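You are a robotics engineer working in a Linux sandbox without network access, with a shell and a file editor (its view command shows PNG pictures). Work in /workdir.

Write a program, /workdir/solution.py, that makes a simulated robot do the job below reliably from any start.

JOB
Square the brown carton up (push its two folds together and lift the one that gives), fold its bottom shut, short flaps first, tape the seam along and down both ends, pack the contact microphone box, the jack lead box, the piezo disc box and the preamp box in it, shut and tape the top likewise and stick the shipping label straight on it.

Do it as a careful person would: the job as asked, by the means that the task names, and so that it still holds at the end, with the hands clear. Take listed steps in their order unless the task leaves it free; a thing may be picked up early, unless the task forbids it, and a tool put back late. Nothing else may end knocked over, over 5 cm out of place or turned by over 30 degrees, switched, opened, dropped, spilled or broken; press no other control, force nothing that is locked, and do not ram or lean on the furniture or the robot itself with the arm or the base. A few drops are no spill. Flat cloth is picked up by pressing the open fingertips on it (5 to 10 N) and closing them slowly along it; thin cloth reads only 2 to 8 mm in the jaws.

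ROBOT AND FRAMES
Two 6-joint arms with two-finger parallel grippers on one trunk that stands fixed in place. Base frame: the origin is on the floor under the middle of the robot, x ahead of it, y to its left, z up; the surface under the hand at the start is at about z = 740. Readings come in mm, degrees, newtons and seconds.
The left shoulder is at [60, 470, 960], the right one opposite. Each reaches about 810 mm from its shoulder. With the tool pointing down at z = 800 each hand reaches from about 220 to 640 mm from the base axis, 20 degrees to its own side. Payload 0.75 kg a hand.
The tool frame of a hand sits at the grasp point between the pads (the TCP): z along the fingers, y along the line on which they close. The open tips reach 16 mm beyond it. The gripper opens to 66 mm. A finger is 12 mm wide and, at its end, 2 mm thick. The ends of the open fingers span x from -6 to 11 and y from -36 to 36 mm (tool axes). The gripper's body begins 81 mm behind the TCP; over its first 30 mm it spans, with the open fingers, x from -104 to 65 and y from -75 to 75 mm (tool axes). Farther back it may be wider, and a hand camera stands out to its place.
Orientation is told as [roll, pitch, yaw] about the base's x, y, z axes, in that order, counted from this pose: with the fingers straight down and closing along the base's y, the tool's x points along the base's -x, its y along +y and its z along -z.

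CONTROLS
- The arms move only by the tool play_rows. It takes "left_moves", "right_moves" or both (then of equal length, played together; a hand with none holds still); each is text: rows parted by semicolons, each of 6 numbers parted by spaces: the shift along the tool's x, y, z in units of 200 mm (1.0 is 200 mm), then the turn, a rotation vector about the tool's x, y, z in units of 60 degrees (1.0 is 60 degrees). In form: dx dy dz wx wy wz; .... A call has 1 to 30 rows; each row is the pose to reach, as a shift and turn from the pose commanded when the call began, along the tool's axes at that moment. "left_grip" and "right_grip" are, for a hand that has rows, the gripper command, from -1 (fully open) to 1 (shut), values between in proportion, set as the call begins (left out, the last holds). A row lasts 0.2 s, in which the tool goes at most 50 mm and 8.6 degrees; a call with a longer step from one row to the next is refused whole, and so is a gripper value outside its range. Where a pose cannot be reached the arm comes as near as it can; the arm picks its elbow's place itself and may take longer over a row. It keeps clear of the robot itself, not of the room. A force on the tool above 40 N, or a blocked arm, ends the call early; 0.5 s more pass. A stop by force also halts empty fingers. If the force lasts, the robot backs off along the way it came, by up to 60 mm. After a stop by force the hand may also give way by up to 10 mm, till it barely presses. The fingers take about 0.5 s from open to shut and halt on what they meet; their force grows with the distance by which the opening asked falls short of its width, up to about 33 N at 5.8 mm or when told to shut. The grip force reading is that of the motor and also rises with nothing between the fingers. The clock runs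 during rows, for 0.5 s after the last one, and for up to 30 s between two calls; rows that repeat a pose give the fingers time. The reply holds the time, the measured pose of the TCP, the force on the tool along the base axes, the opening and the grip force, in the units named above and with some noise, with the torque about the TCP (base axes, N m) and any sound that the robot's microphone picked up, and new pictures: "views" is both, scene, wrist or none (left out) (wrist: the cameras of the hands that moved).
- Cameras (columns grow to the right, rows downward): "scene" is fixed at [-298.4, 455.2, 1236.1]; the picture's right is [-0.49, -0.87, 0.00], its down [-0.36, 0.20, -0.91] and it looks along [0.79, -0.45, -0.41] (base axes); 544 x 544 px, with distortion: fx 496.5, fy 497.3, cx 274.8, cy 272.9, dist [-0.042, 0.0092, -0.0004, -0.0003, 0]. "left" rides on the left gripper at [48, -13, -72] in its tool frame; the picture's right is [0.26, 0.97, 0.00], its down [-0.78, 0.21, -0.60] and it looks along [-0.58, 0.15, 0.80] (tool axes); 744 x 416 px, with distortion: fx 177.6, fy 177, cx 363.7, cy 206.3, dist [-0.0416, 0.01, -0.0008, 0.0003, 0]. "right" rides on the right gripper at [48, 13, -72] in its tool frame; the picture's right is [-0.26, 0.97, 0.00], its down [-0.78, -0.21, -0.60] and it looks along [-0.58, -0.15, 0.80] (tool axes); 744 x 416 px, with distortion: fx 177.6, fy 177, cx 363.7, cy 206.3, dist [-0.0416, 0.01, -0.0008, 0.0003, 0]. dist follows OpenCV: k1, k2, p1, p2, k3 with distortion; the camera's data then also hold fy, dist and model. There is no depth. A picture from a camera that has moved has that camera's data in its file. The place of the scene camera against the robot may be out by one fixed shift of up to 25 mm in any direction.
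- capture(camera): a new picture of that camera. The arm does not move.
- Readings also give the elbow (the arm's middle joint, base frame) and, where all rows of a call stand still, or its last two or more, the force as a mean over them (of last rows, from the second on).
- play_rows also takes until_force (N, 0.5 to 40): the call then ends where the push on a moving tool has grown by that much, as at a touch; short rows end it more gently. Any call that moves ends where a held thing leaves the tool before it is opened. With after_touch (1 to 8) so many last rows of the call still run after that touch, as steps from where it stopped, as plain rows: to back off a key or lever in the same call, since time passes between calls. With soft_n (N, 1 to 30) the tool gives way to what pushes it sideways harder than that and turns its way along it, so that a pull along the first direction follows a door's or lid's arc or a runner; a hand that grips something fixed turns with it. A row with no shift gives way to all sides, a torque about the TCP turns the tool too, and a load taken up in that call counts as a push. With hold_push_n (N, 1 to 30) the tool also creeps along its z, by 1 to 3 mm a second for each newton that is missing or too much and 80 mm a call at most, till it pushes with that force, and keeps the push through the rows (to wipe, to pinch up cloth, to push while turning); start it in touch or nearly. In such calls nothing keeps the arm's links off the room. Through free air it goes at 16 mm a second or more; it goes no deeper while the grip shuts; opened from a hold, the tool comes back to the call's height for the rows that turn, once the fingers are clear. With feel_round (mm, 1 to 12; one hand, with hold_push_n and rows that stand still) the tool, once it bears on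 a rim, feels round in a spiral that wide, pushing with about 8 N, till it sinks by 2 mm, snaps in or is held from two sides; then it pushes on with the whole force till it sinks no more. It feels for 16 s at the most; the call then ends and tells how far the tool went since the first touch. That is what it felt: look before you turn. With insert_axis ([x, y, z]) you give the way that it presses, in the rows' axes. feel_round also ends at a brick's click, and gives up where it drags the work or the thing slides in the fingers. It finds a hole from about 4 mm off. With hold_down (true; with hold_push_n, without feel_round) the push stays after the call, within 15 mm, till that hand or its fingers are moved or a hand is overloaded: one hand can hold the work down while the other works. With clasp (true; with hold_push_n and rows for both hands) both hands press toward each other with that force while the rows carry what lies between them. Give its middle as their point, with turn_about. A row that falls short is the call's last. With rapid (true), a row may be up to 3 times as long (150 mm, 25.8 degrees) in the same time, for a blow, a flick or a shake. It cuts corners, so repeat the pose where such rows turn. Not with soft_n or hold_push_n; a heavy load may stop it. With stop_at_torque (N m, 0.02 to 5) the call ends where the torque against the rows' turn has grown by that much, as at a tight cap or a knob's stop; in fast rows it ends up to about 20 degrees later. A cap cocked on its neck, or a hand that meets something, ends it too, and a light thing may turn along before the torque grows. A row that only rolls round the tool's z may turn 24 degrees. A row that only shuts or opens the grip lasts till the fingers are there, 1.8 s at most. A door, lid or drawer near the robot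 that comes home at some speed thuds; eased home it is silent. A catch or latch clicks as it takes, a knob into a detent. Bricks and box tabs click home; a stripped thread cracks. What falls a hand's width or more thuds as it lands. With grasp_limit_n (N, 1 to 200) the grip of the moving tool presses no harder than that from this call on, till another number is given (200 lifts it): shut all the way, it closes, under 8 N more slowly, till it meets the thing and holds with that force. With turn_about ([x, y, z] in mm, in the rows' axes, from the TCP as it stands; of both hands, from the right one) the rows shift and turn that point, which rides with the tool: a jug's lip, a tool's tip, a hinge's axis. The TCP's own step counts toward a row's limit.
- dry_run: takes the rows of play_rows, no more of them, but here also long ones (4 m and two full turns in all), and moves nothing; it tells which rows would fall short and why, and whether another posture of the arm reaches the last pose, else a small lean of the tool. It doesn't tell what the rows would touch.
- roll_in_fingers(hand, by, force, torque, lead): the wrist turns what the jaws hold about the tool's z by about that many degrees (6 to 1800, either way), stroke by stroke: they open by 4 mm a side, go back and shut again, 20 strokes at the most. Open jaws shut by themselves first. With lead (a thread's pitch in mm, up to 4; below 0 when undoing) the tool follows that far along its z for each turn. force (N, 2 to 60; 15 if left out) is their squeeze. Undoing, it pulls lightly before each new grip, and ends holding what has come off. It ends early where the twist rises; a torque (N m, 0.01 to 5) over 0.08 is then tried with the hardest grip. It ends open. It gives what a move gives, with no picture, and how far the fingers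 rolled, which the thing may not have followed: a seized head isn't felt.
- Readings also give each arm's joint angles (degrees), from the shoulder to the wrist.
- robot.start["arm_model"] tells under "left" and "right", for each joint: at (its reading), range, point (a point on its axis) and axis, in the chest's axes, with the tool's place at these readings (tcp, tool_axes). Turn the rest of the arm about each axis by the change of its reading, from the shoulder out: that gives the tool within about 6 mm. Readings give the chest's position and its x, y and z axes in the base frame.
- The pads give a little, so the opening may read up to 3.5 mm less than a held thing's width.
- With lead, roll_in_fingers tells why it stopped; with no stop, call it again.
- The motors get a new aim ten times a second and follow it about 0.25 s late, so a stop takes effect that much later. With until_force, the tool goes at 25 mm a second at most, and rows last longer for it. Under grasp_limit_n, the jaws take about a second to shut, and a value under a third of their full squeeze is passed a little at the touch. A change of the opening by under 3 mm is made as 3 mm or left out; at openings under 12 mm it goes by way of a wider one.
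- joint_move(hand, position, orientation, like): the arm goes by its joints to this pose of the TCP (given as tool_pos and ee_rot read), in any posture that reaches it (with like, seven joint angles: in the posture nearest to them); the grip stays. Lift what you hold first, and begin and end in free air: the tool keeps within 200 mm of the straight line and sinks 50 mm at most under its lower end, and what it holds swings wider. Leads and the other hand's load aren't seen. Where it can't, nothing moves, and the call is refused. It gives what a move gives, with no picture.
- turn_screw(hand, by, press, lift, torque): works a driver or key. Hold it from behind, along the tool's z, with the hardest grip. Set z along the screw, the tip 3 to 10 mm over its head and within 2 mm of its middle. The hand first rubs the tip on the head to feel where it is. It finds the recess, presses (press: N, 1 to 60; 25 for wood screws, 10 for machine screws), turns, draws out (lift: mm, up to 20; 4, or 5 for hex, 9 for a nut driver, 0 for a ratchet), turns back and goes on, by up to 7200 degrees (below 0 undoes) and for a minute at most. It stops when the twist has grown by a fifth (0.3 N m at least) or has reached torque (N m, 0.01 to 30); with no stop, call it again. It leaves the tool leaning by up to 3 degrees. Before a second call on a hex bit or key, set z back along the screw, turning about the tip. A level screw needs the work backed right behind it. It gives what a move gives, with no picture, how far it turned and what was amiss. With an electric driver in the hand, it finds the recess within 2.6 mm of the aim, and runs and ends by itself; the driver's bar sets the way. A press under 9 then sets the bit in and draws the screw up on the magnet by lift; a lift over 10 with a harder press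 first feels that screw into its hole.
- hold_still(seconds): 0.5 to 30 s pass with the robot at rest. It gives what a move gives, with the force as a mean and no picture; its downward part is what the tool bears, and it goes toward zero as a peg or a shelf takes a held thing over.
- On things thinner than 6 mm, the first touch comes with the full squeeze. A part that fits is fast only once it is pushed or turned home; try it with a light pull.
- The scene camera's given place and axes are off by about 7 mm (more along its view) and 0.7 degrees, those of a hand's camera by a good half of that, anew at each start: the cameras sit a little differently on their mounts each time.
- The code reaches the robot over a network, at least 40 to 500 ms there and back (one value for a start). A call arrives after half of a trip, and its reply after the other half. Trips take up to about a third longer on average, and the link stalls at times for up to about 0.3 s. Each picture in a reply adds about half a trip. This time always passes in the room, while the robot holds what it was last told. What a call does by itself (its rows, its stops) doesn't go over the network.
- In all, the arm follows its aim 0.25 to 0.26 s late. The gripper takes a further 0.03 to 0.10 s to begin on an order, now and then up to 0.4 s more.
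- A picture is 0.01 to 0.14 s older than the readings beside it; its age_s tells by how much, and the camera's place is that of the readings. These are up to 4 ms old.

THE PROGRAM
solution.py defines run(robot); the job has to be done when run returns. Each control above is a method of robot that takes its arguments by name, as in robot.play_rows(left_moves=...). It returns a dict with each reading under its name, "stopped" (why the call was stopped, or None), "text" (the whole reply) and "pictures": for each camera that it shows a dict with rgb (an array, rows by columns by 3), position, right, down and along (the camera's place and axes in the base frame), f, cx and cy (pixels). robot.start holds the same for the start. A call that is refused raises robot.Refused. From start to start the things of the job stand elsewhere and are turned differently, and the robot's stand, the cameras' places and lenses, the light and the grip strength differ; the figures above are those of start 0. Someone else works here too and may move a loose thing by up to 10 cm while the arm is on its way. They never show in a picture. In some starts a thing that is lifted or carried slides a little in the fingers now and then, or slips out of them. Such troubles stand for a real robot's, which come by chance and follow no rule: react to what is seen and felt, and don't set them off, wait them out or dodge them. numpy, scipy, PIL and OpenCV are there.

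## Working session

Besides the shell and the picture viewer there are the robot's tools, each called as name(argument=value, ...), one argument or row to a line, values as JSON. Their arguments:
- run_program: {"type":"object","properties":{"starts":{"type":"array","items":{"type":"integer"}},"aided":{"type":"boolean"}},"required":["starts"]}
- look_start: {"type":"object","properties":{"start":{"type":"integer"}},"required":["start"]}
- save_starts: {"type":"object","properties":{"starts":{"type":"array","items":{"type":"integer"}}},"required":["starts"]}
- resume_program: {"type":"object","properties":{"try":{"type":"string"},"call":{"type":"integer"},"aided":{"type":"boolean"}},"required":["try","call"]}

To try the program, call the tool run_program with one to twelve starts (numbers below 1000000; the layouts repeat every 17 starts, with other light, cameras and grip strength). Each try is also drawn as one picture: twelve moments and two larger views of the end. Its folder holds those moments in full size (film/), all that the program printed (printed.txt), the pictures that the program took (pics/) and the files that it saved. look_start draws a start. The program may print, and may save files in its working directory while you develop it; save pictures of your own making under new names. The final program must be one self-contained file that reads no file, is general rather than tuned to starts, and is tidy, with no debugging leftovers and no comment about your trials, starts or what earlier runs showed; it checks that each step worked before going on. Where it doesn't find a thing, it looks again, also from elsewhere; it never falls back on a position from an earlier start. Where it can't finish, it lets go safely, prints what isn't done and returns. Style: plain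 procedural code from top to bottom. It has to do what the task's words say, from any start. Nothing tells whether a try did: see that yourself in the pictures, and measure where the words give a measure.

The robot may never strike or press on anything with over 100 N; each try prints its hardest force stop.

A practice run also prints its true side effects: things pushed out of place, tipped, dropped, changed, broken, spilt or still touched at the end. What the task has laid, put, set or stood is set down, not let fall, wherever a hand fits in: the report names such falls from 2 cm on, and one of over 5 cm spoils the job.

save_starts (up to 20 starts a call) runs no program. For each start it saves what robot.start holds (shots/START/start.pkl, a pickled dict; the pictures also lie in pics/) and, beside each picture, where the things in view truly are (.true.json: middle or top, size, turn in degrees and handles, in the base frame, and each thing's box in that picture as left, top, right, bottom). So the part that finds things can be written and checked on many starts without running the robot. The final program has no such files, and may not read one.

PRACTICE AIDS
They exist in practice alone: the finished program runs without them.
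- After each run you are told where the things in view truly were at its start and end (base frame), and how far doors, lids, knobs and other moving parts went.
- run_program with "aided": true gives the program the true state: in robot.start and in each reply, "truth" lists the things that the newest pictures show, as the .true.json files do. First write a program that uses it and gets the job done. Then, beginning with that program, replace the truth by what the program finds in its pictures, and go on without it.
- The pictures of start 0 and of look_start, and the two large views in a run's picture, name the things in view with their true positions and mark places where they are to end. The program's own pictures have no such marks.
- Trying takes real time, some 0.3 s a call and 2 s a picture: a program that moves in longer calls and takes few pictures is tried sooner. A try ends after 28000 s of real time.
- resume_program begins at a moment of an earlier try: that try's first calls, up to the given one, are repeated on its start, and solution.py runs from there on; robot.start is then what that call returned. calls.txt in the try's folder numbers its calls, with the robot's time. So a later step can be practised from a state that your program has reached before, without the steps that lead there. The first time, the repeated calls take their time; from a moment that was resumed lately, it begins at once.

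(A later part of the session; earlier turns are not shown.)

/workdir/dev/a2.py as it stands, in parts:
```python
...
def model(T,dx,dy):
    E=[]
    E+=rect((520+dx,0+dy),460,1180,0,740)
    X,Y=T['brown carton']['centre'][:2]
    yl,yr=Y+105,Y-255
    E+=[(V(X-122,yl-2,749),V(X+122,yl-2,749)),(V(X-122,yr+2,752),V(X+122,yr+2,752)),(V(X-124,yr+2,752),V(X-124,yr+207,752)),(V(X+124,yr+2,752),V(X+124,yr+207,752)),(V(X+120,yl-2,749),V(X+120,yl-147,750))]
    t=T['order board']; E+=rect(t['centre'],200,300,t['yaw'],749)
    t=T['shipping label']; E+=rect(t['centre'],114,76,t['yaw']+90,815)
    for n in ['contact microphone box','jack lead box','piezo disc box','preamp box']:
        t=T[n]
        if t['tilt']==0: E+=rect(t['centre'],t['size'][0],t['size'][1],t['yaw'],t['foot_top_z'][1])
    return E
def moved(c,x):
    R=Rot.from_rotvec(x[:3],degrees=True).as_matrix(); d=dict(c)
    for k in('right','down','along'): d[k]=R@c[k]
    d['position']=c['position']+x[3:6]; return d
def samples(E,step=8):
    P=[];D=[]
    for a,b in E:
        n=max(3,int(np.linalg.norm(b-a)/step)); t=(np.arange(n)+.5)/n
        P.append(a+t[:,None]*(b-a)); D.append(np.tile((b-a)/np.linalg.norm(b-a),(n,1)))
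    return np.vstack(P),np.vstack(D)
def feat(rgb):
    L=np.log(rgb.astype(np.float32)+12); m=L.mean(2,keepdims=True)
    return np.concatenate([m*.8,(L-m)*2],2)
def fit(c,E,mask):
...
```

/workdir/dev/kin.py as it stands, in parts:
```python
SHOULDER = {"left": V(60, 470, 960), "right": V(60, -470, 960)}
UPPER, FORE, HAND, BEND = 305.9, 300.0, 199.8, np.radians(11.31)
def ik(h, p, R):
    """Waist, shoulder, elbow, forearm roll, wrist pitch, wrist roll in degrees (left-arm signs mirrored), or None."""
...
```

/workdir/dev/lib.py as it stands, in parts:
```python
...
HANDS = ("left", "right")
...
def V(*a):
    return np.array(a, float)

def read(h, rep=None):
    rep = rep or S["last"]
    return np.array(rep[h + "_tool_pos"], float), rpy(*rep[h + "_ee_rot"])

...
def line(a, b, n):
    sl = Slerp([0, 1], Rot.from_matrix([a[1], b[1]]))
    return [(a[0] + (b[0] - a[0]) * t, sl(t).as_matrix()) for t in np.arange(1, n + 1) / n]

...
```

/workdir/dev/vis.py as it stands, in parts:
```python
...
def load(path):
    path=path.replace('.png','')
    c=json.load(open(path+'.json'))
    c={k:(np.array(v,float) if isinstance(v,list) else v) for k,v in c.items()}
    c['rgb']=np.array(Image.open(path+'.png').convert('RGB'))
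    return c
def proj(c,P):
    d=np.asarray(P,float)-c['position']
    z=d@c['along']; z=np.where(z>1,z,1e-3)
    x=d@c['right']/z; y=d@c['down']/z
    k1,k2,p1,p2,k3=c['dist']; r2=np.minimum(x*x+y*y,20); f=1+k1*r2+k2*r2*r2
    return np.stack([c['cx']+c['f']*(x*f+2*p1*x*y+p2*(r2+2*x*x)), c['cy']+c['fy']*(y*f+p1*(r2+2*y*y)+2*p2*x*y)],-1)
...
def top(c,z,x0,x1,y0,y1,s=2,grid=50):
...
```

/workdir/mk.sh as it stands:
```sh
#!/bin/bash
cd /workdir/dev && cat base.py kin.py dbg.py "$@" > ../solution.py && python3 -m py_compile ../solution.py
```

View /workdir/v/m.png

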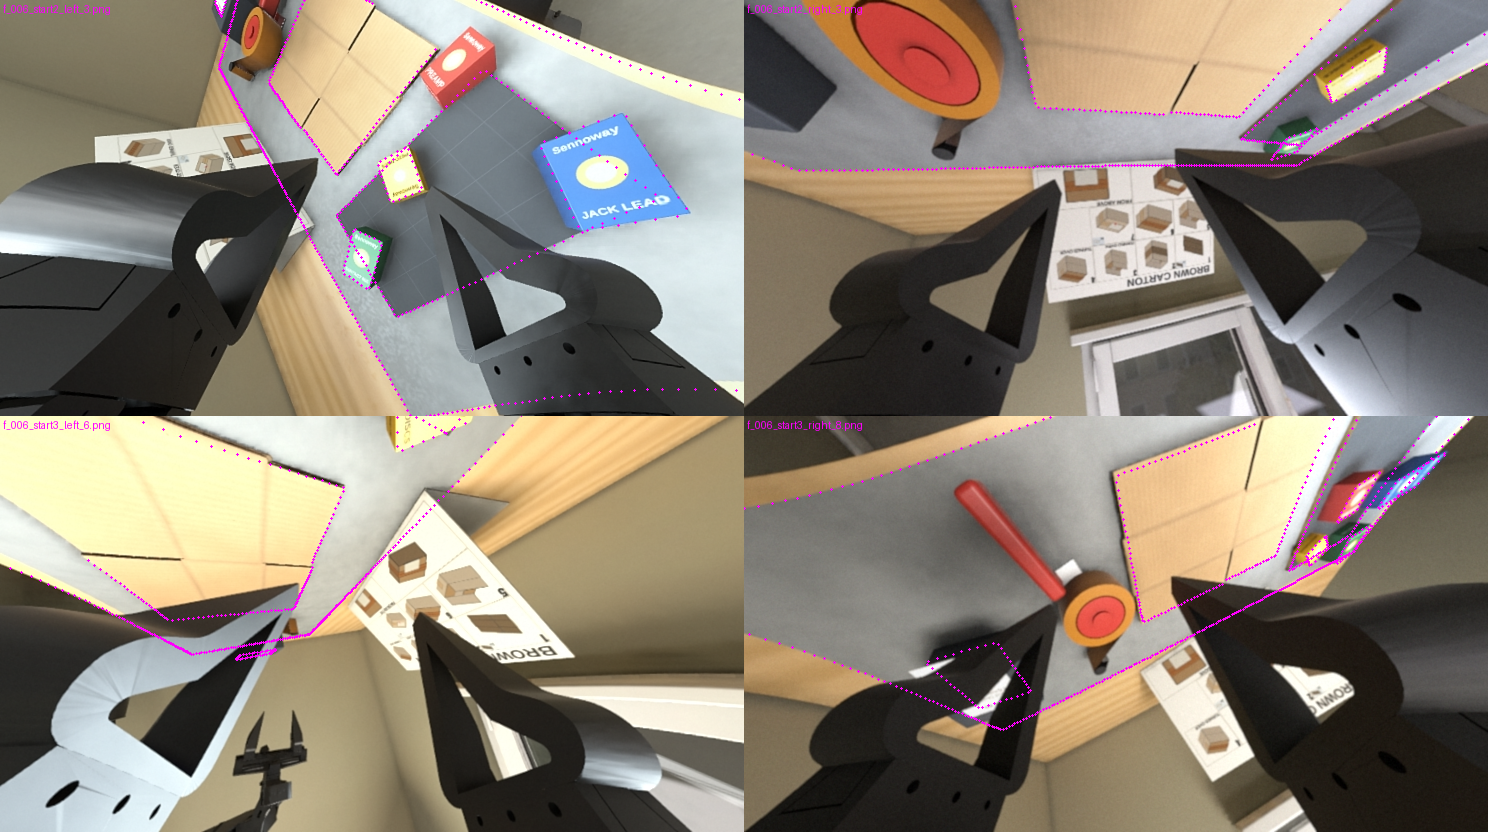

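```bash
cd /workdir/dev; cat > a3.py <<'EOF'
from a2 import *
def rot(ax,a):
    c,s=np.cos(a),np.sin(a)
    return np.array([[c,-s,0],[s,c,0],[0,0,1]]) if ax=='z' else np.array([[c,0,s],[0,1,0],[-s,0,c]])
def fk(h,q):
    s=1. if h=='right' else -1.; q=np.radians(q)
    A=rot('z',s*q[0]); a=q[1]+BEND
    el=SHOULDER[h]+A@V(UPPER*np.sin(a),0,UPPER*np.cos(a))
    B=A@rot('y',q[1]+q[2]); wr=el+FORE*B[:,2]
    C=B@rot('z',s*q[3]); D=C@rot('y',q[4]); R=D@rot('z',s*q[5])
    axes=np.array([V(0,0,s),A[:,1],A[:,1],s*B[:,2],C[:,1],s*R[:,2]]); pts=np.array([SHOULDER[h],SHOULDER[h],el,wr,wr,wr])
    return wr+HAND*R[:,2],R,axes,pts
def grav(h,q):
    p,R,axes,pts=fk(h,q); sh,el,wr=pts[1],pts[2],pts[3]
    ms=[(0.8,sh+(el-sh)*.69,1),(0.75,(el+wr)/2,2),(0.75,wr+R@V(-12,0,85),5)]
    return np.array([sum(np.cross((c-pts[i])/1000,V(0,0,-9.81*m))@axes[i] for m,c,k in ms if i<=k) for i in range(6)])
if __name__=='__main__':
  np.set_printoptions(precision=2,suppress=True,linewidth=200)
  fits=pickle.load(open('../v/fit.pkl','rb'))
  for run,dx in[('006_start2',0),('006_start3',-50)]:
    log=pickle.load(open('../runs/%s/log.pkl'%run,'rb'))
    T={}
    for d in log:
        for t in d['truth']: T[t['name']]=t
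    for h in HANDS:
        mask=np.median([d['pictures'][h]['rgb'].mean(2) for d in log],0)<60
        mask=ndimage.binary_dilation(ndimage.binary_opening(mask,iterations=2),iterations=7)
        Q=[np.array(d[h+'_joint angles'])[[0,1,3,4,5,6]] for d in log]; TQ=[grav(h,q) for q in Q]; NOM=[fk(h,q)[:2] for q in Q]
        def cam(x,i):
            c=dict(log[i]['pictures'][h]); p0,Rn=NOM[i]
            dq=x[:6]+x[12:18]*TQ[i]+x[18:24]*np.tanh(TQ[i]/.05)
            p,R=fk(h,Q[i]+dq)[:2]
            M=R@Rot.from_rotvec(x[6:9],degrees=True).as_matrix()@Rn.T
            c['position']=p+R@(Rn.T@(c['position']-p0)+x[9:12])
            for k in('right','down','along'): c[k]=M@c[k]
            return c
        prior=np.r_[[5]*6,[.5]*3,[3]*3,[.01,1,1,3,3,3],[.01,1,1,1,1,1]]
        def r0(x):
            o=[]
            for i in range(len(log)):
                f=fits[run,h,i]; c=moved(log[i]['pictures'][h],f[0]); m=cam(x,i)
                o+=[(m['position']-c['position'])/4,(m['along']-c['along'])*57,(m['right']-c['right'])*57]
            return np.r_[np.concatenate(o),x/prior]
        x=least_squares(r0,np.zeros(24),loss='cauchy').x
        E=model(T,dx,0); P,D=samples(E); nm=[len(samples([e])[0]) for e in E[:4]]
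        W=np.zeros((4,len(P),3)); k=0
        for j,(n,ax) in enumerate(zip(nm,[1,0,1,0])): W[j,k:k+n,ax]=1; k+=n
        x=np.r_[x,0,0,0,0]
        Gs=[cv2.GaussianBlur(feat(d['pictures'][h]['rgb']),(0,0),.7) for d in log]
        for w in(6,4,3,2,2):
            obs=[]; PP=P+np.tensordot(x[24:],W,1)
            for i in range(len(log)):
                cc=cam(x,i); uv=proj(cc,PP); ok=((PP-cc['position'])@cc['along']>30)&(uv[:,0]>3)&(uv[:,0]<740)&(uv[:,1]>3)&(uv[:,1]<412)
                ok[ok]&=~mask[uv[ok,1].astype(int),uv[ok,0].astype(int)]
                t=proj(cc,PP+D)-uv; l=np.linalg.norm(t,axis=1)+1e-9; t/=l[:,None]; n=np.c_[-t[:,1],t[:,0]]; ok&=l>.25
                t=np.arange(-w,w+.01,.25); Z=(uv[ok,None]+n[ok,None]*t[None,:,None]).astype(np.float32); d=(n[ok,None]*.75).astype(np.float32)
                g=np.linalg.norm(cv2.remap(Gs[i],Z+d,None,1)-cv2.remap(Gs[i],Z-d,None,1),axis=2); k=g.argmax(1); good=(g.max(1)>.06)&(k>0)&(k<len(t)-1)
                obs.append((np.where(ok)[0][good],Z[np.arange(len(k)),k][good],n[ok][good]))
            def r1(x):
                PP=P+np.tensordot(x[24:],W,1)
                return np.r_[np.concatenate([((proj(cam(x,i),PP[j])-t)*n).sum(1) for i,(j,t,n) in enumerate(obs)]),x[:24]/prior*2]
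            r=least_squares(r1,x,loss='cauchy',f_scale=.5); x=r.x
        print(run,h,'res',np.median(np.abs(r.fun)).round(2),len(r.fun),'\n off',x[:6],'cam',x[6:12],'\n k',x[12:18],'b',x[18:24],'mat',x[24:])
        PP=P+np.tensordot(x[24:],W,1); ex=[]
        for i,(j,t,n) in enumerate(obs):
            c=cam(x,i); ex.append(least_squares(lambda y:np.r_[((proj(moved(c,y),PP[j])-t)*n).sum(1),y[:3]/2,y[3:]/6],np.zeros(6),loss='cauchy',f_scale=.5).x)
        print(' per-picture rest rms',np.sqrt(np.mean(np.square(ex),0)),'max',np.abs(ex).max(0))
EOF
time python3 a3.py
```

```text
006_start2 left res 0.28 5733 
 off [-1.02 -0.41  0.31  3.31 -0.5   0.26] cam [ 0.08 -0.56 -0.03  2.44 -4.25 -2.18] 
 k [-0.    0.03 -0.05  0.43  0.13  0.01] b [ 0.   -0.01  0.01  0.03  0.02 -0.17] mat [33.04 -4.17 11.47 -4.38]
 per-picture rest rms [0.19 0.2  0.23 2.1  1.07 1.78] max [0.63 0.42 0.62 5.01 2.69 6.01]
006_start2 right res 0.48 5009 
 off [ 0.93  1.58 -1.27 -3.4   1.93  0.16] cam [ 0.13 -0.22  4.97 -4.05 -0.19 -1.06] 
 k [  0.    -0.05   0.01   0.56   0.36 -19.08] b [-0.    0.02 -0.03 -0.1  -0.1   1.01] mat [-1.55 -5.45 17.51 -4.77]
 per-picture rest rms [0.19 0.31 0.39 1.86 2.71 1.84] max [0.59 0.75 1.56 5.   7.31 4.26]
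006_start3 left res 0.28 5583 
 off [ 0.55 -0.6   0.76 -1.33 -1.36 37.98] cam [-0.19  0.01 37.59 -0.11 35.89  5.71] 
 k [-0.    0.05 -0.05  0.18  0.33  0.26] b [ 0.   -0.02  0.02 -0.   -0.02 -0.01] mat [28.78 -5.62 10.13 -4.99]
 per-picture rest rms [0.09 0.18 0.14 1.48 0.79 0.76] max [0.28 0.41 0.29 3.59 1.88 1.67]
006_start3 right res 0.46 5710 
 off [-0.3   0.58 -0.24  0.51  0.5  -3.75] cam [ 0.26 -0.09  0.02  1.73 -1.28  1.6 ] 
 k [  0.    -0.04   0.02   0.34  -0.13 -11.81] b [-0.    0.02 -0.01 -0.11  0.02  0.63] mat [25.11 -4.83 17.58 -5.56]
 per-picture rest rms [0.15 0.24 0.17 1.82 1.33 1.33] max [0.34 0.62 0.6  4.23 4.22 3.09]
real	0m24.727s
user	0m42.696s
sys	0m0.622s
```

```bash
cd /workdir/dev; cat > a4.py <<'EOF'
from a2 import *
np.set_printoptions(precision=1,suppress=True,linewidth=200)
for s in(2,6,16):
    T={}
    for cn in('scene','left','right'):
        for t in json.load(open(f'../shots/{s}/pics/000_{cn}.true.json'))['things']: T[t['name']]=t
    if 'brown carton' not in T: T['brown carton']={'centre':[475,85,742]}
    c=load(f'../shots/{s}/pics/000_scene')
    E=model(T,0,0)[4:]
    x,sd,res,n,fr,obs=fit(c,E,np.zeros((544,544),bool)); cc=moved(c,x)
    print(s,T['brown carton']['centre'],x,sd,res)
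    im=top(cc,740,200,1100,-750,750,2,0); F=feat(im)
    def peaks(prof,v0,tag):
        g=np.linalg.norm(prof[3:]-prof[:-3],axis=1); k=[i for i in range(2,len(g)-2) if g[i]==g[max(0,i-5):i+6].max() and g[i]>.1]
        print('  ',tag,[v0-(i+1.5)/2 for i in k])
    X=T['brown carton']['centre'][0]
    peaks(F[:,(750+380)*2:(750+500)*2].mean(1),1100,'x@right')
    peaks(F[(1100-X-200)*2:(1100-X-180)*2].mean(0),750,'y')
    peaks(F[:,(750+100)*2:(750+150)*2].mean(1),1100,'x@carton')
    peaks(F[(1100-X-30)*2:(1100-X-0)*2].mean(0),750,'y@wall')
    peaks(F[(1100-X-110)*2:(1100-X-70)*2].mean(0),750,'y@flap')
EOF
python3 a4.py
```

```text
2 [475, 85, 742] [  0.4   0.7   0.3   5.   -3.5 -20. ] [0.2 0.4 0.1 7.9 4.9 2. ] 0.47907001317797454
   x@right [1063.25, 743.25, 297.25, 284.25]
   y [636.75, 600.75, 584.75, 342.75, -295.25, -299.25, -321.75, -563.25, -638.75, -644.75]
   x@carton [1084.25, 1018.25, 931.75, 924.75, 809.75, 787.25, 775.75, 745.75, 736.75, 603.25, 350.25, 287.75]
   y@wall [636.25, 553.75, 493.75, 487.75, 460.25, 276.75, 265.25, 255.75, 192.75, -173.75, -281.25, -299.75, -365.75, -399.25, -409.75, -424.25, -428.75, -435.25, -439.25, -446.75, -451.25, -454.25, -457.75, -466.75, -471.25, -474.75, -478.25, -497.25, -518.75, -563.25, -619.25]
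   y@flap [636.25, 601.25, 586.75, 515.75, 507.75, 455.25, 252.25, 189.25, 43.75, 38.25, -169.25, -205.25, -218.25, -293.75, -298.25, -312.25, -374.25, -424.75, -505.75, -563.75, -630.75]
6 [425.0, 85.0, 742.0] [  0.9   0.4  -0.2   4.9 -18.   -6.1] [0.3 0.3 0.1 6.1 6.  1.9] 0.27611649500640056
   x@right [693.75, 248.25, 234.25]Traceback (most recent call last):
  File "/workdir/dev/a4.py", line 18, in <module>
    peaks(F[(1100-X-200)*2:(1100-X-180)*2].mean(0),750,'y')
          ~^^^^^^^^^^^^^^^^^^^^^^^^^^^^^^^
TypeError: slice indices must be integers or None or have an __index__ method
```

```bash
cd /workdir/dev; sed -i 's/E+=rect((520+dx,0+dy),460,1180,0,740)/E+=rect((520+dx,10+dy),448,1150,0,740)/' a2.py; cat > a5.py <<'EOF'
from a3 import *
np.set_printoptions(precision=2,suppress=True,linewidth=200)
fits=pickle.load(open('../v/fit.pkl','rb'))
def fk2(h,q,L):
    s=1. if h=='right' else -1.; q=np.radians(q)
    A=rot('z',s*q[0]); a=q[1]+BEND
    el=SHOULDER[h]+L[3:6]+A@V(np.sin(a),0,np.cos(a))*(UPPER+L[0])
    B=A@rot('y',q[1]+q[2]); wr=el+(FORE+L[1])*B[:,2]
    R=B@rot('z',s*q[3])@rot('y',q[4])@rot('z',s*q[5])
    return wr+(HAND+L[2])*R[:,2],R
for run,dx in[('006_start2',0),('006_start3',-50)]:
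    log=pickle.load(open('../runs/%s/log.pkl'%run,'rb'))
    T={}
    for d in log:
        for t in d['truth']: T[t['name']]=t
    for h in HANDS:
        mask=np.median([d['pictures'][h]['rgb'].mean(2) for d in log],0)<60
        mask=ndimage.binary_dilation(ndimage.binary_opening(mask,iterations=2),iterations=7)
        Q=[ik(h,*read(h,d)) for d in log]; TQ=[grav(h,q) for q in Q]; NOM=[fk(h,q)[:2] for q in Q]
        DQ=[np.sign(Q[i]-Q[max(i-1,0)]) for i in range(len(Q))]
        def cam(x,i):
            c=dict(log[i]['pictures'][h]); p0,Rn=NOM[i]
            dq=x[:6]+x[12:18]*TQ[i]+x[18:24]*np.tanh(TQ[i]/.02)+x[24:30]*(Q[i]-np.mean(Q,0))/100+x[36:42]*DQ[i]
            p,R=fk2(h,Q[i]+dq,x[30:36])
            M=R@Rot.from_rotvec(x[6:9],degrees=True).as_matrix()@Rn.T
            c['position']=p+R@(Rn.T@(c['position']-p0)+x[9:12])
            for k in('right','down','along'): c[k]=M@c[k]
            return c
        E=model(T,dx,0); P,D=samples(E); nm=[len(samples([e])[0]) for e in E]
        W=np.zeros((len(E),len(P),3)); k=0
        for j,n in enumerate(nm): W[j,k:k+n]=np.cross(D[k],[0,0,1]); k+=n
        Gs=[cv2.GaussianBlur(feat(d['pictures'][h]['rgb']),(0,0),.7) for d in log]
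        def r0(x):
            o=[]; x=np.r_[x,np.zeros(30)]
            for i in range(len(log)):
                f=fits[run,h,i]; c=moved(log[i]['pictures'][h],f[0]); m=cam(x,i)
                o+=[(m['position']-c['position'])/4,(m['along']-c['along'])*57,(m['right']-c['right'])*57]
            return np.r_[np.concatenate(o),x[:12]/np.r_[[5]*6,[.5]*3,[3]*3]]
        x=np.r_[least_squares(r0,np.zeros(12),loss='cauchy').x,np.zeros(30+len(E))]
        for rich in(0,1):
          prior=np.r_[[5]*6,[.5]*3,[3]*3,np.r_[[.01,1,1,3,3,3],[.01,1,1,1,1,1],[2]*6,[3]*6,[1]*6]*(1 if rich else 1e-3),[1]*len(E)]
          for w in(5,3,2,2):
            obs=[]; PP=P+np.tensordot(x[42:],W,1)
            for i in range(len(log)):
                cc=cam(x,i); uv=proj(cc,PP); ok=((PP-cc['position'])@cc['along']>30)&(uv[:,0]>3)&(uv[:,0]<740)&(uv[:,1]>3)&(uv[:,1]<412)
                ok[ok]&=~mask[uv[ok,1].astype(int),uv[ok,0].astype(int)]
                t=proj(cc,PP+D)-uv; l=np.linalg.norm(t,axis=1)+1e-9; t/=l[:,None]; n=np.c_[-t[:,1],t[:,0]]; ok&=l>.25
                t=np.arange(-w,w+.01,.25); Z=(uv[ok,None]+n[ok,None]*t[None,:,None]).astype(np.float32); d=(n[ok,None]*.75).astype(np.float32)
                g=np.linalg.norm(cv2.remap(Gs[i],Z+d,None,1)-cv2.remap(Gs[i],Z-d,None,1),axis=2); k=g.argmax(1); good=(g.max(1)>.06)&(k>0)&(k<len(t)-1)
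                obs.append((np.where(ok)[0][good],Z[np.arange(len(k)),k][good],n[ok][good]))
            def r1(z):
                x=z*prior; PP=P+np.tensordot(x[42:],W,1)
                e=np.concatenate([((proj(cam(x,i),PP[j])-t)*n).sum(1) for i,(j,t,n) in enumerate(obs)])
                return np.r_[e/np.sqrt(np.sqrt(1+(e/.5)**2))/np.sqrt(np.sqrt(1+(e/2)**2)),z*2]
            r=least_squares(r1,x/prior,max_nfev=8); x=r.x*prior
          print(run,h,'res',np.median(np.abs(r.fun)).round(3),len(r.fun),'off',x[:6],'cam',x[6:12])
          if rich: print(' k',x[12:18],'b',x[18:24],'\n gain',x[24:30],'L',x[30:36],'dir',x[36:42],'\n edges',x[42:51])
          PP=P+np.tensordot(x[42:],W,1); ex=[]
          for i,(j,t,n) in enumerate(obs):
            c=cam(x,i); ex.append(least_squares(lambda y:np.r_[((proj(moved(c,y),PP[j])-t)*n).sum(1),y[:3]/2,y[3:]/6],np.zeros(6),loss='cauchy',f_scale=.5).x)
          print(' per-picture rest rms',np.sqrt(np.mean(np.square(ex),0)),'max',np.abs(ex).max(0))
EOF
time python3 a5.py
```

```text
006_start2 left res 0.403 5560 off [-0.92  0.06 -0.16  3.3  -0.44  0.44] cam [ 0.04 -0.5   0.06  2.69 -4.17 -2.72]
 per-picture rest rms [0.18 0.15 0.12 1.36 1.18 0.93] max [0.37 0.31 0.26 2.37 2.78 2.  ]
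006_start2 left res 0.241 5629 off [-0.93 -1.26  0.28  3.26 -0.38  0.52] cam [ 0.04 -0.36  0.09  1.27 -4.33 -1.77]
 k [ 0.    0.17 -0.14 -0.    0.05 -0.98] b [-0.   -0.05  0.01 -0.01  0.01 -0.  ] 
 gain [ 0.13 -1.2   0.31 -0.12  0.25 -0.1 ] L [-1.64 -0.56 -1.77 -1.32  0.9  -3.57] dir [ 0.01  0.03 -0.   -0.04 -0.01  0.01] 
 edges [-0.48  1.73  0.51 -1.21 -0.23  0.49 -0.87 -0.19 -0.23]
 per-picture rest rms [0.1  0.15 0.14 1.   0.87 1.18] max [0.26 0.27 0.52 2.3  2.63 4.5 ]
006_start2 right res 0.397 5180 off [ 0.92  0.75 -0.79 -3.36  1.86  5.05] cam [ 0.25 -0.14  0.11 -2.94 -3.35 -0.2 ]
 per-picture rest rms [0.11 0.35 0.18 2.12 1.14 1.07] max [0.31 1.56 0.42 8.82 2.25 2.57]
006_start2 right res 0.245 5205 off [ 0.99  0.21 -0.74 -3.47  2.04  5.13] cam [ 0.21 -0.12  0.12 -2.69 -3.56 -0.04]
 k [ 0.    0.05  0.03 -0.23  0.05  0.01] b [ 0.    0.01 -0.03 -0.03  0.03  0.06] 
 gain [-0.16 -0.82 -0.19 -0.69  0.03 -0.23] L [ 0.59  1.26 -0.04  2.07  0.3  -0.99] dir [ 0.01 -0.    0.01 -0.02 -0.02 -0.  ] 
 edges [-0.6  -0.13  0.33 -1.16  1.25 -0.46 -0.96  0.18 -0.53]
 per-picture rest rms [0.13 0.11 0.14 1.03 0.93 0.67] max [0.39 0.28 0.39 3.32 2.37 1.79]
006_start3 left res 0.263 5429 off [ 0.52  0.16  0.2  -1.24 -1.22  0.21] cam [-0.21 -0.05 -0.06  4.76  1.75  4.13]
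 per-picture rest rms [0.14 0.2  0.13 1.32 0.8  0.96] max [0.37 0.33 0.24 3.02 2.21 2.48]
006_start3 left res 0.243 5454 off [ 0.36  0.26 -0.05 -1.33 -1.15  0.14] cam [-0.17 -0.04 -0.07  4.54  1.72  2.11]
 k [-0.   -0.05  0.07  0.02  0.13  1.9 ] b [ 0.    0.01 -0.   -0.01  0.02 -0.05] 
 gain [ 0.2   1.28  0.44 -0.17  0.24  0.01] L [-0.73 -1.31  2.11 -0.64 -1.95 -0.91] dir [ 0.01 -0.01  0.   -0.01 -0.02 -0.04] 
 edges [-0.22  0.37 -0.04 -0.88 -0.74  0.81 -1.03  0.08 -1.07]
 per-picture rest rms [0.13 0.12 0.12 0.76 0.75 0.87] max [0.48 0.23 0.3  2.19 2.08 2.86]
006_start3 right res 0.252 5544 off [-0.32 -0.15  0.32  0.52  0.41 -3.79] cam [ 0.24  0.03 -0.    0.91 -1.01  2.35]
 per-picture rest rms [0.17 0.12 0.33 1.92 1.81 1.27] max [0.6  0.29 1.16 6.18 7.41 5.16]
006_start3 right res 0.241 5606 off [-0.16 -0.38 -0.23  0.49  0.6  -3.62] cam [ 0.25  0.02 -0.    1.53 -0.85  0.93]
 k [ 0.    0.05  0.13 -0.2  -0.41 -0.86] b [ 0.   -0.01 -0.01 -0.03  0.03 -0.02] 
 gain [-0.13 -0.05  0.5  -0.34  0.31 -0.06] L [-0.76 -1.25  0.93  4.13 -0.03 -0.99] dir [ 0.02 -0.01  0.01 -0.01 -0.02  0.02] 
 edges [-0.44  0.61  0.17 -1.09  1.84 -0.31 -1.18 -0.07 -0.61]
 per-picture rest rms [0.2  0.11 0.26 1.3  1.75 1.67] max [0.65 0.27 1.12 5.49 7.55 6.33]
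real	0m57.409s
user	1m24.818s
sys	0m0.563s
```

```bash
cd /workdir/dev; cat > a6.py <<'EOF'
from a3 import *
np.set_printoptions(precision=2,suppress=True,linewidth=200)
for run in['006_start2','006_start3']:
    log=pickle.load(open('../runs/%s/log.pkl'%run,'rb'))
    for h in HANDS:
        E=[];Tq=[];Dq=[];G=[]
        for i,d in enumerate(log[1:],1):
            qm=ik(h,*read(h,d)); qc=ik(h,*d['cmd'][h]); p,R,ax,pt=fk(h,qm)
            F=V(*d[h+'_ft_force']); M=V(*d[h+'_wrist_torque'])
            Tq.append([ax[j]@(M+np.cross((p-pt[j])/1000,F)) for j in range(6)]); E.append(qm-qc)
            pre=line(log[i-1]['cmd'][h],d['cmd'][h],12)[-2]; Dq.append(qc-ik(h,*pre)); G.append(grav(h,qm))
        E,Tq,Dq,G=map(np.array,(E,Tq,Dq,G)); print(run,h)
        for j in range(6):
            a,b=np.polyfit(E[:,j],Tq[:,j],1); s=np.tanh(Dq[:,j]/.2)
            A=np.c_[s,s*0+1,G[:,j],s*np.abs(G[:,j])]; co=np.linalg.lstsq(A,E[:,j],rcond=None)[0]
            co2=np.polyfit(s,E[:,j],1)
            print('  j',j,'kp Nm/deg %.2f bias %.2f rest %.2f'%(a,b,np.std(Tq[:,j]-a*E[:,j]-b)),' lag: sign %.2f const %.2f rest %.2f'%(*co2,np.std(E[:,j]-np.polyval(co2,s))),' rich',co,'rest %.2f'%np.std(E[:,j]-A@co))
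EOF
python3 a6.py
```

```text
006_start2 left
  j 0 kp Nm/deg -1.03 bias 0.10 rest 0.61  lag: sign -0.10 const 0.01 rest 0.13  rich [-0.1   0.01  0.    0.  ] rest 0.13
  j 1 kp Nm/deg 0.47 bias 0.06 rest 0.59  lag: sign -0.46 const 0.24 rest 0.35  rich [ 0.47  0.13  0.07 -0.21] rest 0.27
  j 2 kp Nm/deg 3.07 bias 0.19 rest 1.09  lag: sign -0.38 const 0.04 rest 0.24  rich [-0.4  -0.04  0.02  0.01] rest 0.24
  j 3 kp Nm/deg 0.18 bias -0.10 rest 0.25  lag: sign -0.23 const 0.22 rest 0.47  rich [-0.14  0.17 -0.32 -0.47] rest 0.46
  j 4 kp Nm/deg -0.74 bias 0.46 rest 0.96  lag: sign -0.35 const 0.16 rest 0.18  rich [-0.37  0.12  0.51  0.35] rest 0.17
  j 5 kp Nm/deg 0.02 bias -0.01 rest 0.05  lag: sign -0.35 const -0.13 rest 0.41  rich [-0.38 -0.13 -0.76  1.89] rest 0.41
006_start2 right
  j 0 kp Nm/deg 0.35 bias 0.19 rest 0.51  lag: sign -0.05 const -0.28 rest 0.17  rich [-0.05 -0.28  0.    0.  ] rest 0.17
  j 1 kp Nm/deg 0.17 bias 0.16 rest 0.76  lag: sign -0.60 const 0.03 rest 0.30  rich [-0.1  -0.38  0.09 -0.11] rest 0.27
  j 2 kp Nm/deg 2.46 bias -1.17 rest 0.93  lag: sign -0.63 const 0.59 rest 0.29  rich [-1.54  1.12 -0.15  0.27] rest 0.29
  j 3 kp Nm/deg -0.02 bias -0.03 rest 0.21  lag: sign -0.36 const 0.86 rest 0.46  rich [-0.3   0.84 -0.39 -0.59] rest 0.45
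  j 4 kp Nm/deg -1.35 bias -0.03 rest 1.04  lag: sign -0.37 const -0.08 rest 0.34  rich [-0.89  0.33 -1.36  1.64] rest 0.29
  j 5 kp Nm/deg -0.01 bias -0.00 rest 0.05  lag: sign -0.30 const -0.52 rest 0.42  rich [ -0.05  -0.52  -1.2  -10.53] rest 0.38
006_start3 left
  j 0 kp Nm/deg 0.17 bias 0.11 rest 0.63  lag: sign -0.22 const 0.05 rest 0.20  rich [-0.22  0.05  0.    0.  ] rest 0.20
  j 1 kp Nm/deg 0.83 bias -0.07 rest 0.72  lag: sign -0.54 const 0.40 rest 0.35  rich [-0.08  0.19  0.07 -0.11] rest 0.32
  j 2 kp Nm/deg 3.27 bias 0.59 rest 1.27  lag: sign -0.29 const -0.14 rest 0.27  rich [-1.15  0.98 -0.34  0.26] rest 0.26
  j 3 kp Nm/deg 0.10 bias 0.01 rest 0.23  lag: sign -0.31 const -0.16 rest 0.44  rich [-0.24 -0.2  -0.25 -0.41] rest 0.44
  j 4 kp Nm/deg 0.57 bias 0.23 rest 1.09  lag: sign -0.23 const 0.16 rest 0.23  rich [-0.25  0.09  0.84  0.54] rest 0.20
  j 5 kp Nm/deg -0.04 bias 0.01 rest 0.05  lag: sign -0.19 const 0.10 rest 0.45  rich [-0.22  0.13  5.72 -1.8 ] rest 0.43
006_start3 right
  j 0 kp Nm/deg 0.55 bias 0.34 rest 0.50  lag: sign -0.05 const -0.27 rest 0.16  rich [-0.05 -0.27  0.    0.  ] rest 0.16
  j 1 kp Nm/deg 0.44 bias 0.36 rest 0.93  lag: sign -0.60 const -0.00 rest 0.28  rich [-0.36 -0.53  0.11 -0.06] rest 0.25
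  j 2 kp Nm/deg 3.12 bias -0.88 rest 1.21  lag: sign -0.54 const 0.41 rest 0.25  rich [ 0.88 -1.56  0.59 -0.42] rest 0.23
  j 3 kp Nm/deg -0.05 bias 0.03 rest 0.27  lag: sign -0.28 const 0.76 rest 0.50  rich [-0.24  0.64 -1.24 -0.96] rest 0.46
  j 4 kp Nm/deg -0.77 bias 0.35 rest 1.26  lag: sign -0.33 const 0.02 rest 0.37  rich [-0.77  0.54 -2.1   0.98] rest 0.28
  j 5 kp Nm/deg -0.03 bias -0.00 rest 0.06  lag: sign -0.14 const -0.56 rest 0.43  rich [-0.01 -0.55 -1.87 -5.44] rest 0.42
```

```bash
cd /workdir
cat > dev/base.py <<'EOF'
import time
import numpy as np
import cv2
from scipy.spatial.transform import Rotation as Rot, Slerp
from scipy.optimize import least_squares

HANDS = ("left", "right")
S = {}


class Failed(Exception):
    pass


def V(*a):
    return np.array(a, float)


def unit(v):
    return np.asarray(v, float) / np.linalg.norm(v)


EX, EY, EZ = np.eye(3)
DOWNWARD = np.diag([-1.0, 1.0, -1.0])


def turn(axis, deg):
    return Rot.from_rotvec(unit(axis) * deg, degrees=True).as_matrix()


def rpy(r, p, y):
    return Rot.from_euler("xyz", [r, p, y], degrees=True).as_matrix() @ DOWNWARD


def to_rpy(R):
    return Rot.from_matrix(R @ DOWNWARD).as_euler("xyz", degrees=True)


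def frame(z, x_hint):
    z = unit(z)
    x = unit(x_hint - z * np.dot(x_hint, z))
    return np.column_stack([x, np.cross(z, x), z])


def angle_between(A, B):
    return np.degrees(np.arccos(np.clip((np.trace(A.T @ B) - 1) / 2, -1, 1)))
EOF
cat > dev/kin.py <<'EOF'


SHOULDER = {"left": V(60, 470, 960), "right": V(60, -470, 960)}
MIRROR = {"left": -1.0, "right": 1.0}
UPPER, FORE, HAND, BEND = 305.9, 300.0, 199.8, np.radians(11.31)
LIMITS = np.array([[-170, 170], [-100, 68], [18, 174], [-170, 170], [-101, 122], [-169, 169]])
LAG = V(0.15, 0.55, 0.45, 0.3, 0.33, 0.3)


def rz(a):
    c, s = np.cos(a), np.sin(a)
    return np.array([[c, -s, 0], [s, c, 0], [0, 0, 1]])


def ry(a):
    c, s = np.cos(a), np.sin(a)
    return np.array([[c, 0, s], [0, 1, 0], [-s, 0, c]])


def chain(h, q):
    """Elbow, wrist, TCP and tool axes for six joint angles."""
    s, q = MIRROR[h], np.radians(q)
    A = rz(s * q[0])
    elbow = SHOULDER[h] + UPPER * A @ V(np.sin(q[1] + BEND), 0, np.cos(q[1] + BEND))
    B = A @ ry(q[1] + q[2])
    wrist = elbow + FORE * B[:, 2]
    R = B @ rz(s * q[3]) @ ry(q[4]) @ rz(s * q[5])
    return elbow, wrist, wrist + HAND * R[:, 2], R


def fk(h, q):
    return chain(h, q)[2:]


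def ik(h, p, R, near=None):
    """Joint angles for a pose, on the wrist branch next to `near`; None if out of reach."""
    w = p - HAND * R[:, 2] - SHOULDER[h]
    c = (w @ w - UPPER ** 2 - FORE ** 2) / (2 * UPPER * FORE)
    if abs(c) > 1:
        return None
    yaw, e, s = np.arctan2(w[1], w[0]), np.arccos(c), MIRROR[h]
    a = np.arctan2(np.hypot(w[0], w[1]), w[2]) - np.arctan2(FORE * np.sin(e), UPPER + FORE * np.cos(e))
    M = (rz(yaw) @ ry(a + e)).T @ R
    q = np.degrees([s * yaw, a - BEND, e + BEND, s * np.arctan2(M[1, 2], M[0, 2]),
                    np.arccos(np.clip(M[2, 2], -1, 1)), s * np.arctan2(M[2, 1], -M[2, 0])])
    if near is None:
        return q
    both = [q, q * V(1, 1, 1, 1, -1, 1) + V(0, 0, 0, 180, 0, 180)]
    both = [near + (b - near + 180) % 360 - 180 for b in both]
    return min(both, key=lambda b: np.abs(b - near).sum())


def allowed(q):
    return q is not None and bool(np.all(q > LIMITS[:, 0]) and np.all(q < LIMITS[:, 1]))


def read(h, rep=None):
    rep = rep or S["last"]
    return np.array(rep[h + "_tool_pos"], float), rpy(*rep[h + "_ee_rot"])


def joints(h, rep=None):
    """The motors' joint angles."""
    return np.array((rep or S["last"])[h + "_joint angles"], float)[[0, 1, 3, 4, 5, 6]]


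def where(h, rep=None):
    """The tool's pose, corrected by the calibrated joint offsets."""
    return fk(h, joints(h, rep) + S["offset"][h])


def resync(h):
    """Take the measured pose as the commanded one, as the robot does after a stop."""
    S["cmd"][h] = read(h)
    S["q"][h] = joints(h) + S["offset"][h]
    S["aim"][h] = where(h)
    S["way"][h] = np.zeros(6)
    S["trim"][h] = np.zeros(6)


def begin(robot):
    S.update(robot=robot, last=robot.start, cmd={}, aim={}, q={}, way={}, trim={})
    S["offset"] = {h: np.zeros(6) for h in HANDS}
    S["mount"] = {h: np.zeros(6) for h in HANDS}
    for h in HANDS:
        resync(h)


def line(a, b, n):
    turns = Slerp([0, 1], Rot.from_matrix([a[1], b[1]]))
    return [(a[0] + (b[0] - a[0]) * t, turns(t).as_matrix()) for t in np.arange(1, n + 1) / n]


def steps(a, b, mm, deg):
    return max(1, int(np.ceil(max(np.linalg.norm(b[0] - a[0]) / mm, angle_between(a[1], b[1]) / deg))))


def follow(h, path, q=None):
    """Joint angles along a path of poses; None if one of them cannot be reached."""
    q, out = S["q"][h] if q is None else q, []
    for p, R in path:
        q = ik(h, p, R, q)
        if not allowed(None if q is None else q - S["offset"][h]):
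            return None
        out.append(q)
    return out


def play_joints(plans, grips=None, **options):
    """One play_rows call along true joint angles, with the joints' friction fed forward."""
    args, ends = dict(options), {}
    for h, plan in plans.items():
        p0, R0 = S["cmd"][h]
        way, before, rows = S["way"][h], S["q"][h], []
        for q in plan:
            way = np.clip(way + (q - before) / 0.15, -1, 1)
            before = q
            p, R = fk(h, q - S["offset"][h] + LAG * way + S["trim"][h])
            spin = Rot.from_matrix(R0.T @ R).as_rotvec(degrees=True)
            rows.append(" ".join("%.5f" % v for v in (*(R0.T @ (p - p0) / 200), *(spin / 60))))
        args[h + "_moves"] = ";".join(rows)
        ends[h] = ((p, R), q, way)
    for h, width in (grips or {}).items():
        args[h + "_grip"] = float(np.clip(1 - width / 33, -1, 1))
    rep = S["last"] = S["robot"].play_rows(**args)
    for h, (cmd, q, way) in ends.items():
        S["cmd"][h], S["q"][h], S["way"][h], S["aim"][h] = cmd, q, way, fk(h, q)
        if rep["stopped"] or "out of reach" in rep["text"] or "measured one" in rep["text"]:
            resync(h)
    return rep


def play(paths, grips=None, **options):
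    """Run paths of poses (equal in length), in as many calls as they need."""
    plans = {h: follow(h, path) for h, path in paths.items()}
    for h, plan in plans.items():
        if plan is None:
            raise Failed("the %s arm cannot reach %s" % (h, np.round(paths[h][-1][0])))
    n = len(next(iter(plans.values())))
    size = int(np.ceil(n / np.ceil(n / 22)))
    for i in range(0, n, size):
        part = {k: v for k, v in options.items() if k != "views" or i + size >= n}
        rep = play_joints({h: plan[i:i + size] for h, plan in plans.items()}, grips, **part)
        if rep["stopped"]:
            break
    return rep


def go(goals, mm=30, deg=7, grips=None, **options):
    """Straight moves of one or both hands."""
    n = max(steps(S["aim"][h], g, mm, deg) for h, g in goals.items())
    return play({h: line(S["aim"][h], g, n) for h, g in goals.items()}, grips, **options)


def grip(h, width, rows=3, **options):
    return play_joints({h: [S["q"][h]] * rows}, {h: width}, **options)


def settle(hands, within=1.5, tries=3):
    """In free air: trim the commands till the tools stand where they were aimed."""
    for _ in range(tries):
        off = [h for h in hands if np.linalg.norm(where(h)[0] - S["aim"][h][0]) > within
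               or angle_between(where(h)[1], S["aim"][h][1]) > within * 0.7]
        if not off:
            break
        for h in off:
            error = S["q"][h] - S["offset"][h] - joints(h)
            S["trim"][h] = S["trim"][h] + np.clip(error, -4, 4) * 0.9
        play_joints({h: [S["q"][h]] * 2 for h in off})
EOF
cat > dev/dbg.py <<'EOF'


CAL = {(370.7, 288.6): {"left": [-0.92, 0.06, -0.16, 3.3, -0.44, 0.44, 0.04, -0.5, 0.06, 2.69, -4.17, -2.72], "right": [0.92, 0.75, -0.79, -3.36, 1.86, 5.05, 0.25, -0.14, 0.11, -2.94, -3.35, -0.2]},
       (360.3, 351.8): {"left": [0.52, 0.16, 0.2, -1.24, -1.22, 0.21, -0.21, -0.05, -0.06, 4.76, 1.75, 4.13], "right": [-0.32, -0.15, 0.32, 0.52, 0.41, -3.79, 0.24, 0.03, 0, 0.91, -1.01, 2.35]}}


def dev_begin(robot):
    begin(robot)
    key = min(CAL, key=lambda k: abs(k[0] - robot.start["left_tool_pos"][0]) + abs(k[1] - robot.start["right_tool_pos"][0]))
    for h in HANDS:
        S["offset"][h], S["mount"][h] = np.array(CAL[key][h][:6]), np.array(CAL[key][h][6:])
        resync(h)


def save_state():
    import pickle
    pickle.dump({k: v for k, v in S.items() if k not in ("robot", "last")}, open("state_%07.1f.pkl" % S["last"]["time_s"], "wb"))


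def load_state(robot, run):
    import pickle, glob
    begin(robot)
    files = glob.glob("/workdir/runs/%s/state_*.pkl" % run)
    f = min(files, key=lambda f: abs(float(f.split("_")[-1][:-4]) - robot.start["time_s"]))
    print("state", f, "time", robot.start["time_s"])
    S.update(pickle.load(open(f, "rb")))


def truth(rep=None, names=("carton",)):
    rep = rep or S["last"]
    out = []
    for t in rep.get("truth", []):
        if any(n in t["name"] for n in names) and "leaflet" not in t["name"] and "inside" not in t["name"]:
            n = t["name"].replace("brown carton ", "").replace(" flap", "")
            if "now" in t:
                out.append("%s=%.0f" % ("".join(w[0] for w in n.replace("back", "K").split()), t["now"]))
            else:
                out.append("%s %s yaw %s tilt %s" % (n, [int(v) for v in t.get("centre")], t.get("yaw"), t.get("tilt")))
    log("   truth: " + " ".join(sorted(out)))


def log(s):
    with open("log.txt", "a") as f:
        f.write(s + "\n")


def show(tag="", hands=HANDS):
    r = S["last"]
    s = "%s t=%.1f %s" % (tag, r["time_s"], (r["stopped"] or "")[:70])
    for h in hands:
        p, R = where(h)
        s += " | %s %s off %s F %s w %.1f" % (h[0], np.round(p).astype(int).tolist(), np.round(p - S["aim"][h][0]).astype(int).tolist(), np.round(r[h + "_ft_force"]).astype(int).tolist(), r[h + "_grip_width"])
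    log(s.replace(", ", ","))
    save_state()


def snap(cam="scene", names=("carton",)):
    r = S["robot"].capture(camera=cam)
    truth(r, names)
    return r
EOF
cat dev/base.py dev/kin.py > dev/lib.py
cat > dev/e3.py <<'EOF'
def run(robot):
    dev_begin(robot)
    X, YL = 425, 190
    RL = frame(V(0, -0.2, -1), V(0, 1, 0))
    RR = frame(V(0, 0.2, -1), V(0, -1, 0))
    go({"left": (V(X, YL + 14, 830), RL), "right": (V(X - 10, YL - 360 - 16, 830), RR)}, grips={"left": 33, "right": 33}); show("above")
    settle(HANDS); show("settled")
    go({"left": (V(X, YL + 14, 770), RL), "right": (V(X - 10, YL - 360 - 16, 770), RR)}, mm=15); show("down")
    settle(HANDS); show("settled")
    for z in (764, 760, 757, 754, 751):
        go({"left": (V(X, YL + 14, z), RL), "right": (V(X - 10, YL - 360 - 16, z), RR)}, mm=15); show("z%d" % z)
    go({"left": (V(X, YL + 14, 760), RL), "right": (V(X - 10, YL - 360 - 16, 760), RR)}, mm=15, views="both"); show("up")
    for d in (10, 20, 30, 40):
        go({"left": (V(X, YL + 14 - d, 759), RL), "right": (V(X - 10, YL - 360 - 16 + d, 759), RR)}, mm=5); show("in%d" % d)
        log(str([np.round(joints(h) + S["offset"][h] - S["q"][h], 1).tolist() for h in HANDS]))
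    snap("left"); snap("right")
    hy = YL - 210
    def at(a, r=150 - 25):
        a = np.radians(a)
        Rr = frame(V(0, 0.2 + 0.6 * a, -1), V(0, -1, 0))
        return (V(X - 10, hy - r * np.cos(a) + 12 * np.sin(a), 744 + (r + 20 * np.sin(a)) * np.sin(a)) - 15 * Rr[:, 2], Rr)
    for a0, a1 in [(0, 20), (20, 50), (50, 90)]:
        play({"right": [at(a) for a in np.linspace(a0, a1, 9)[1:]]}, views="scene"); show("a%d" % a1); truth()
    p, R = S["aim"]["right"]
    go({"right": (p + V(0, -80, 40), R)}, views="scene"); show("off"); truth()
    robot.hold_still(seconds=5); snap()
EOF
./mk.sh e3.py
```

```text
(no output)
```

run_program(
  starts=[3],
  aided=true,
)

```text
start 3: the program ran to its end; ended at 41 s after 26 calls; force stops 0; side effects: pk gun was pushed out of place; pk carton left is still touched; picture: runs/007_start3/film.png
truly, at the start (base frame, mm): brown carton middle [425.0, 85.0, 742.0], turned -90.0 degrees; contact microphone box middle [596.0, 409.0, 767.0], turned -77.0 degrees; brown carton inside top [382.0, 85.0, 818.0], turned -90.0 degrees; jack lead box middle [487.0, 449.0, 765.0], turned -171.0 degrees; piezo disc box middle [566.0, 288.0, 763.0], turned -48.0 degrees; preamp box middle [464.0, 299.0, 766.0], turned 98.0 degrees; shipping label middle [448.0, -424.0, 815.0], turned -102.0 degrees; brown carton back bottom flap middle [338.0, -65.0, 751.0], turned to 0.0 degrees (shut 90.0, open 0.0); brown carton back wall middle [425.0, -65.0, 751.0], turned to 178.0 degrees (shut 90.0, open 0.0); brown carton front bottom flap middle [338.0, 85.0, 742.0], turned to 0.0 degrees (shut 90.0, open 0.0); brown carton left bottom flap middle [342.0, 115.0, 748.0], turned to 0.0 degrees (shut 90.0,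 open 0.0); brown carton left wall middle [425.0, 115.0, 748.0], turned to 2.0 degrees (shut 90.0, open 0.0); brown carton back top flap middle [511.0, -65.0, 751.0], turned to 0.0 degrees (shut 90.0, open 0.0); brown carton front top flap middle [511.0, 85.0, 742.0], turned to 0.0 degrees (shut 90.0, open 0.0); brown carton left top flap middle [507.0, 115.0, 748.0], turned to 0.0 degrees (shut 90.0, open 0.0); order board middle [464.0, 355.0, 744.0], turned -84.0 degrees
truly, at the end (base frame, mm): brown carton middle [426.0, 66.0, 742.0], turned -90.0 degrees; contact microphone box middle [596.0, 409.0, 767.0], turned -77.0 degrees; brown carton inside top [384.0, 66.0, 818.0], turned -90.0 degrees; jack lead box middle [487.0, 449.0, 765.0], turned -171.0 degrees; piezo disc box middle [566.0, 288.0, 763.0], turned -48.0 degrees; preamp box middle [464.0, 299.0, 766.0], turned 98.0 degrees; shipping label middle [448.0, -424.0, 815.0], turned -102.0 degrees; brown carton left wall middle [426.0, 96.0, 748.0], turned to 2.0 degrees (shut 90.0, open 0.0); brown carton left top flap middle [509.0, 96.0, 748.0], turned to 0.0 degrees (shut 90.0, open 0.0); brown carton left bottom flap middle [344.0, 96.0, 748.0], turned to 0.0 degrees (shut 90.0, open 0.0); brown carton front top flap middle [513.0, 66.0, 742.0], turned to 0.0 degrees (shut 90.0, open 0.0); brown carton front bottom flap middle [340.0, 66.0, 742.0], turned to 0.0 degrees (shut 90.0, open 0.0); order board middle [464.0, 355.0, 744.0], turned -84.0 degrees; brown carton back wall middle [426.0, -84.0, 751.0], turned to 178.0 degrees (shut 90.0, open 0.0); brown carton back bottom flap middle [340.0, -84.0, 751.0], turned to 0.0 degrees (shut 90.0, open 0.0); brown carton back top flap middle [513.0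, -84.0, 751.0], turned to 0.0 degrees (shut 90.0, open 0.0)
truly, parts that move: brown carton back bottom flap turns from 90 (shut) to 0 (open) degrees: 0 at the start, 0 to 0 on the way, 0 at the end; brown carton back wall turns from 90 (shut) to 0 (open) degrees: 178 at the start, 178 to 178 on the way, 178 at the end; brown carton front bottom flap turns from 90 (shut) to 0 (open) degrees: 0 at the start, 0 to 0 on the way, 0 at the end; brown carton left bottom flap turns from 90 (shut) to 0 (open) degrees: 0 at the start, 0 to 0 on the way, 0 at the end; brown carton left wall turns from 90 (shut) to 0 (open) degrees: 2 at the start, 2 to 2 on the way, 2 at the end; brown carton back top flap turns from 90 (shut) to 0 (open) degrees: 0 at the start, 0 to 0 on the way, 0 at the end; brown carton front top flap turns from 90 (shut) to 0 (open) degrees: 0 at the start, 0 to 0 on the way, 0 at the end; brown carton left top flap turns from 90 (shut) to 0 (open) degrees: 0 at the start, 0 to 0 on the way, 0 at the end
```

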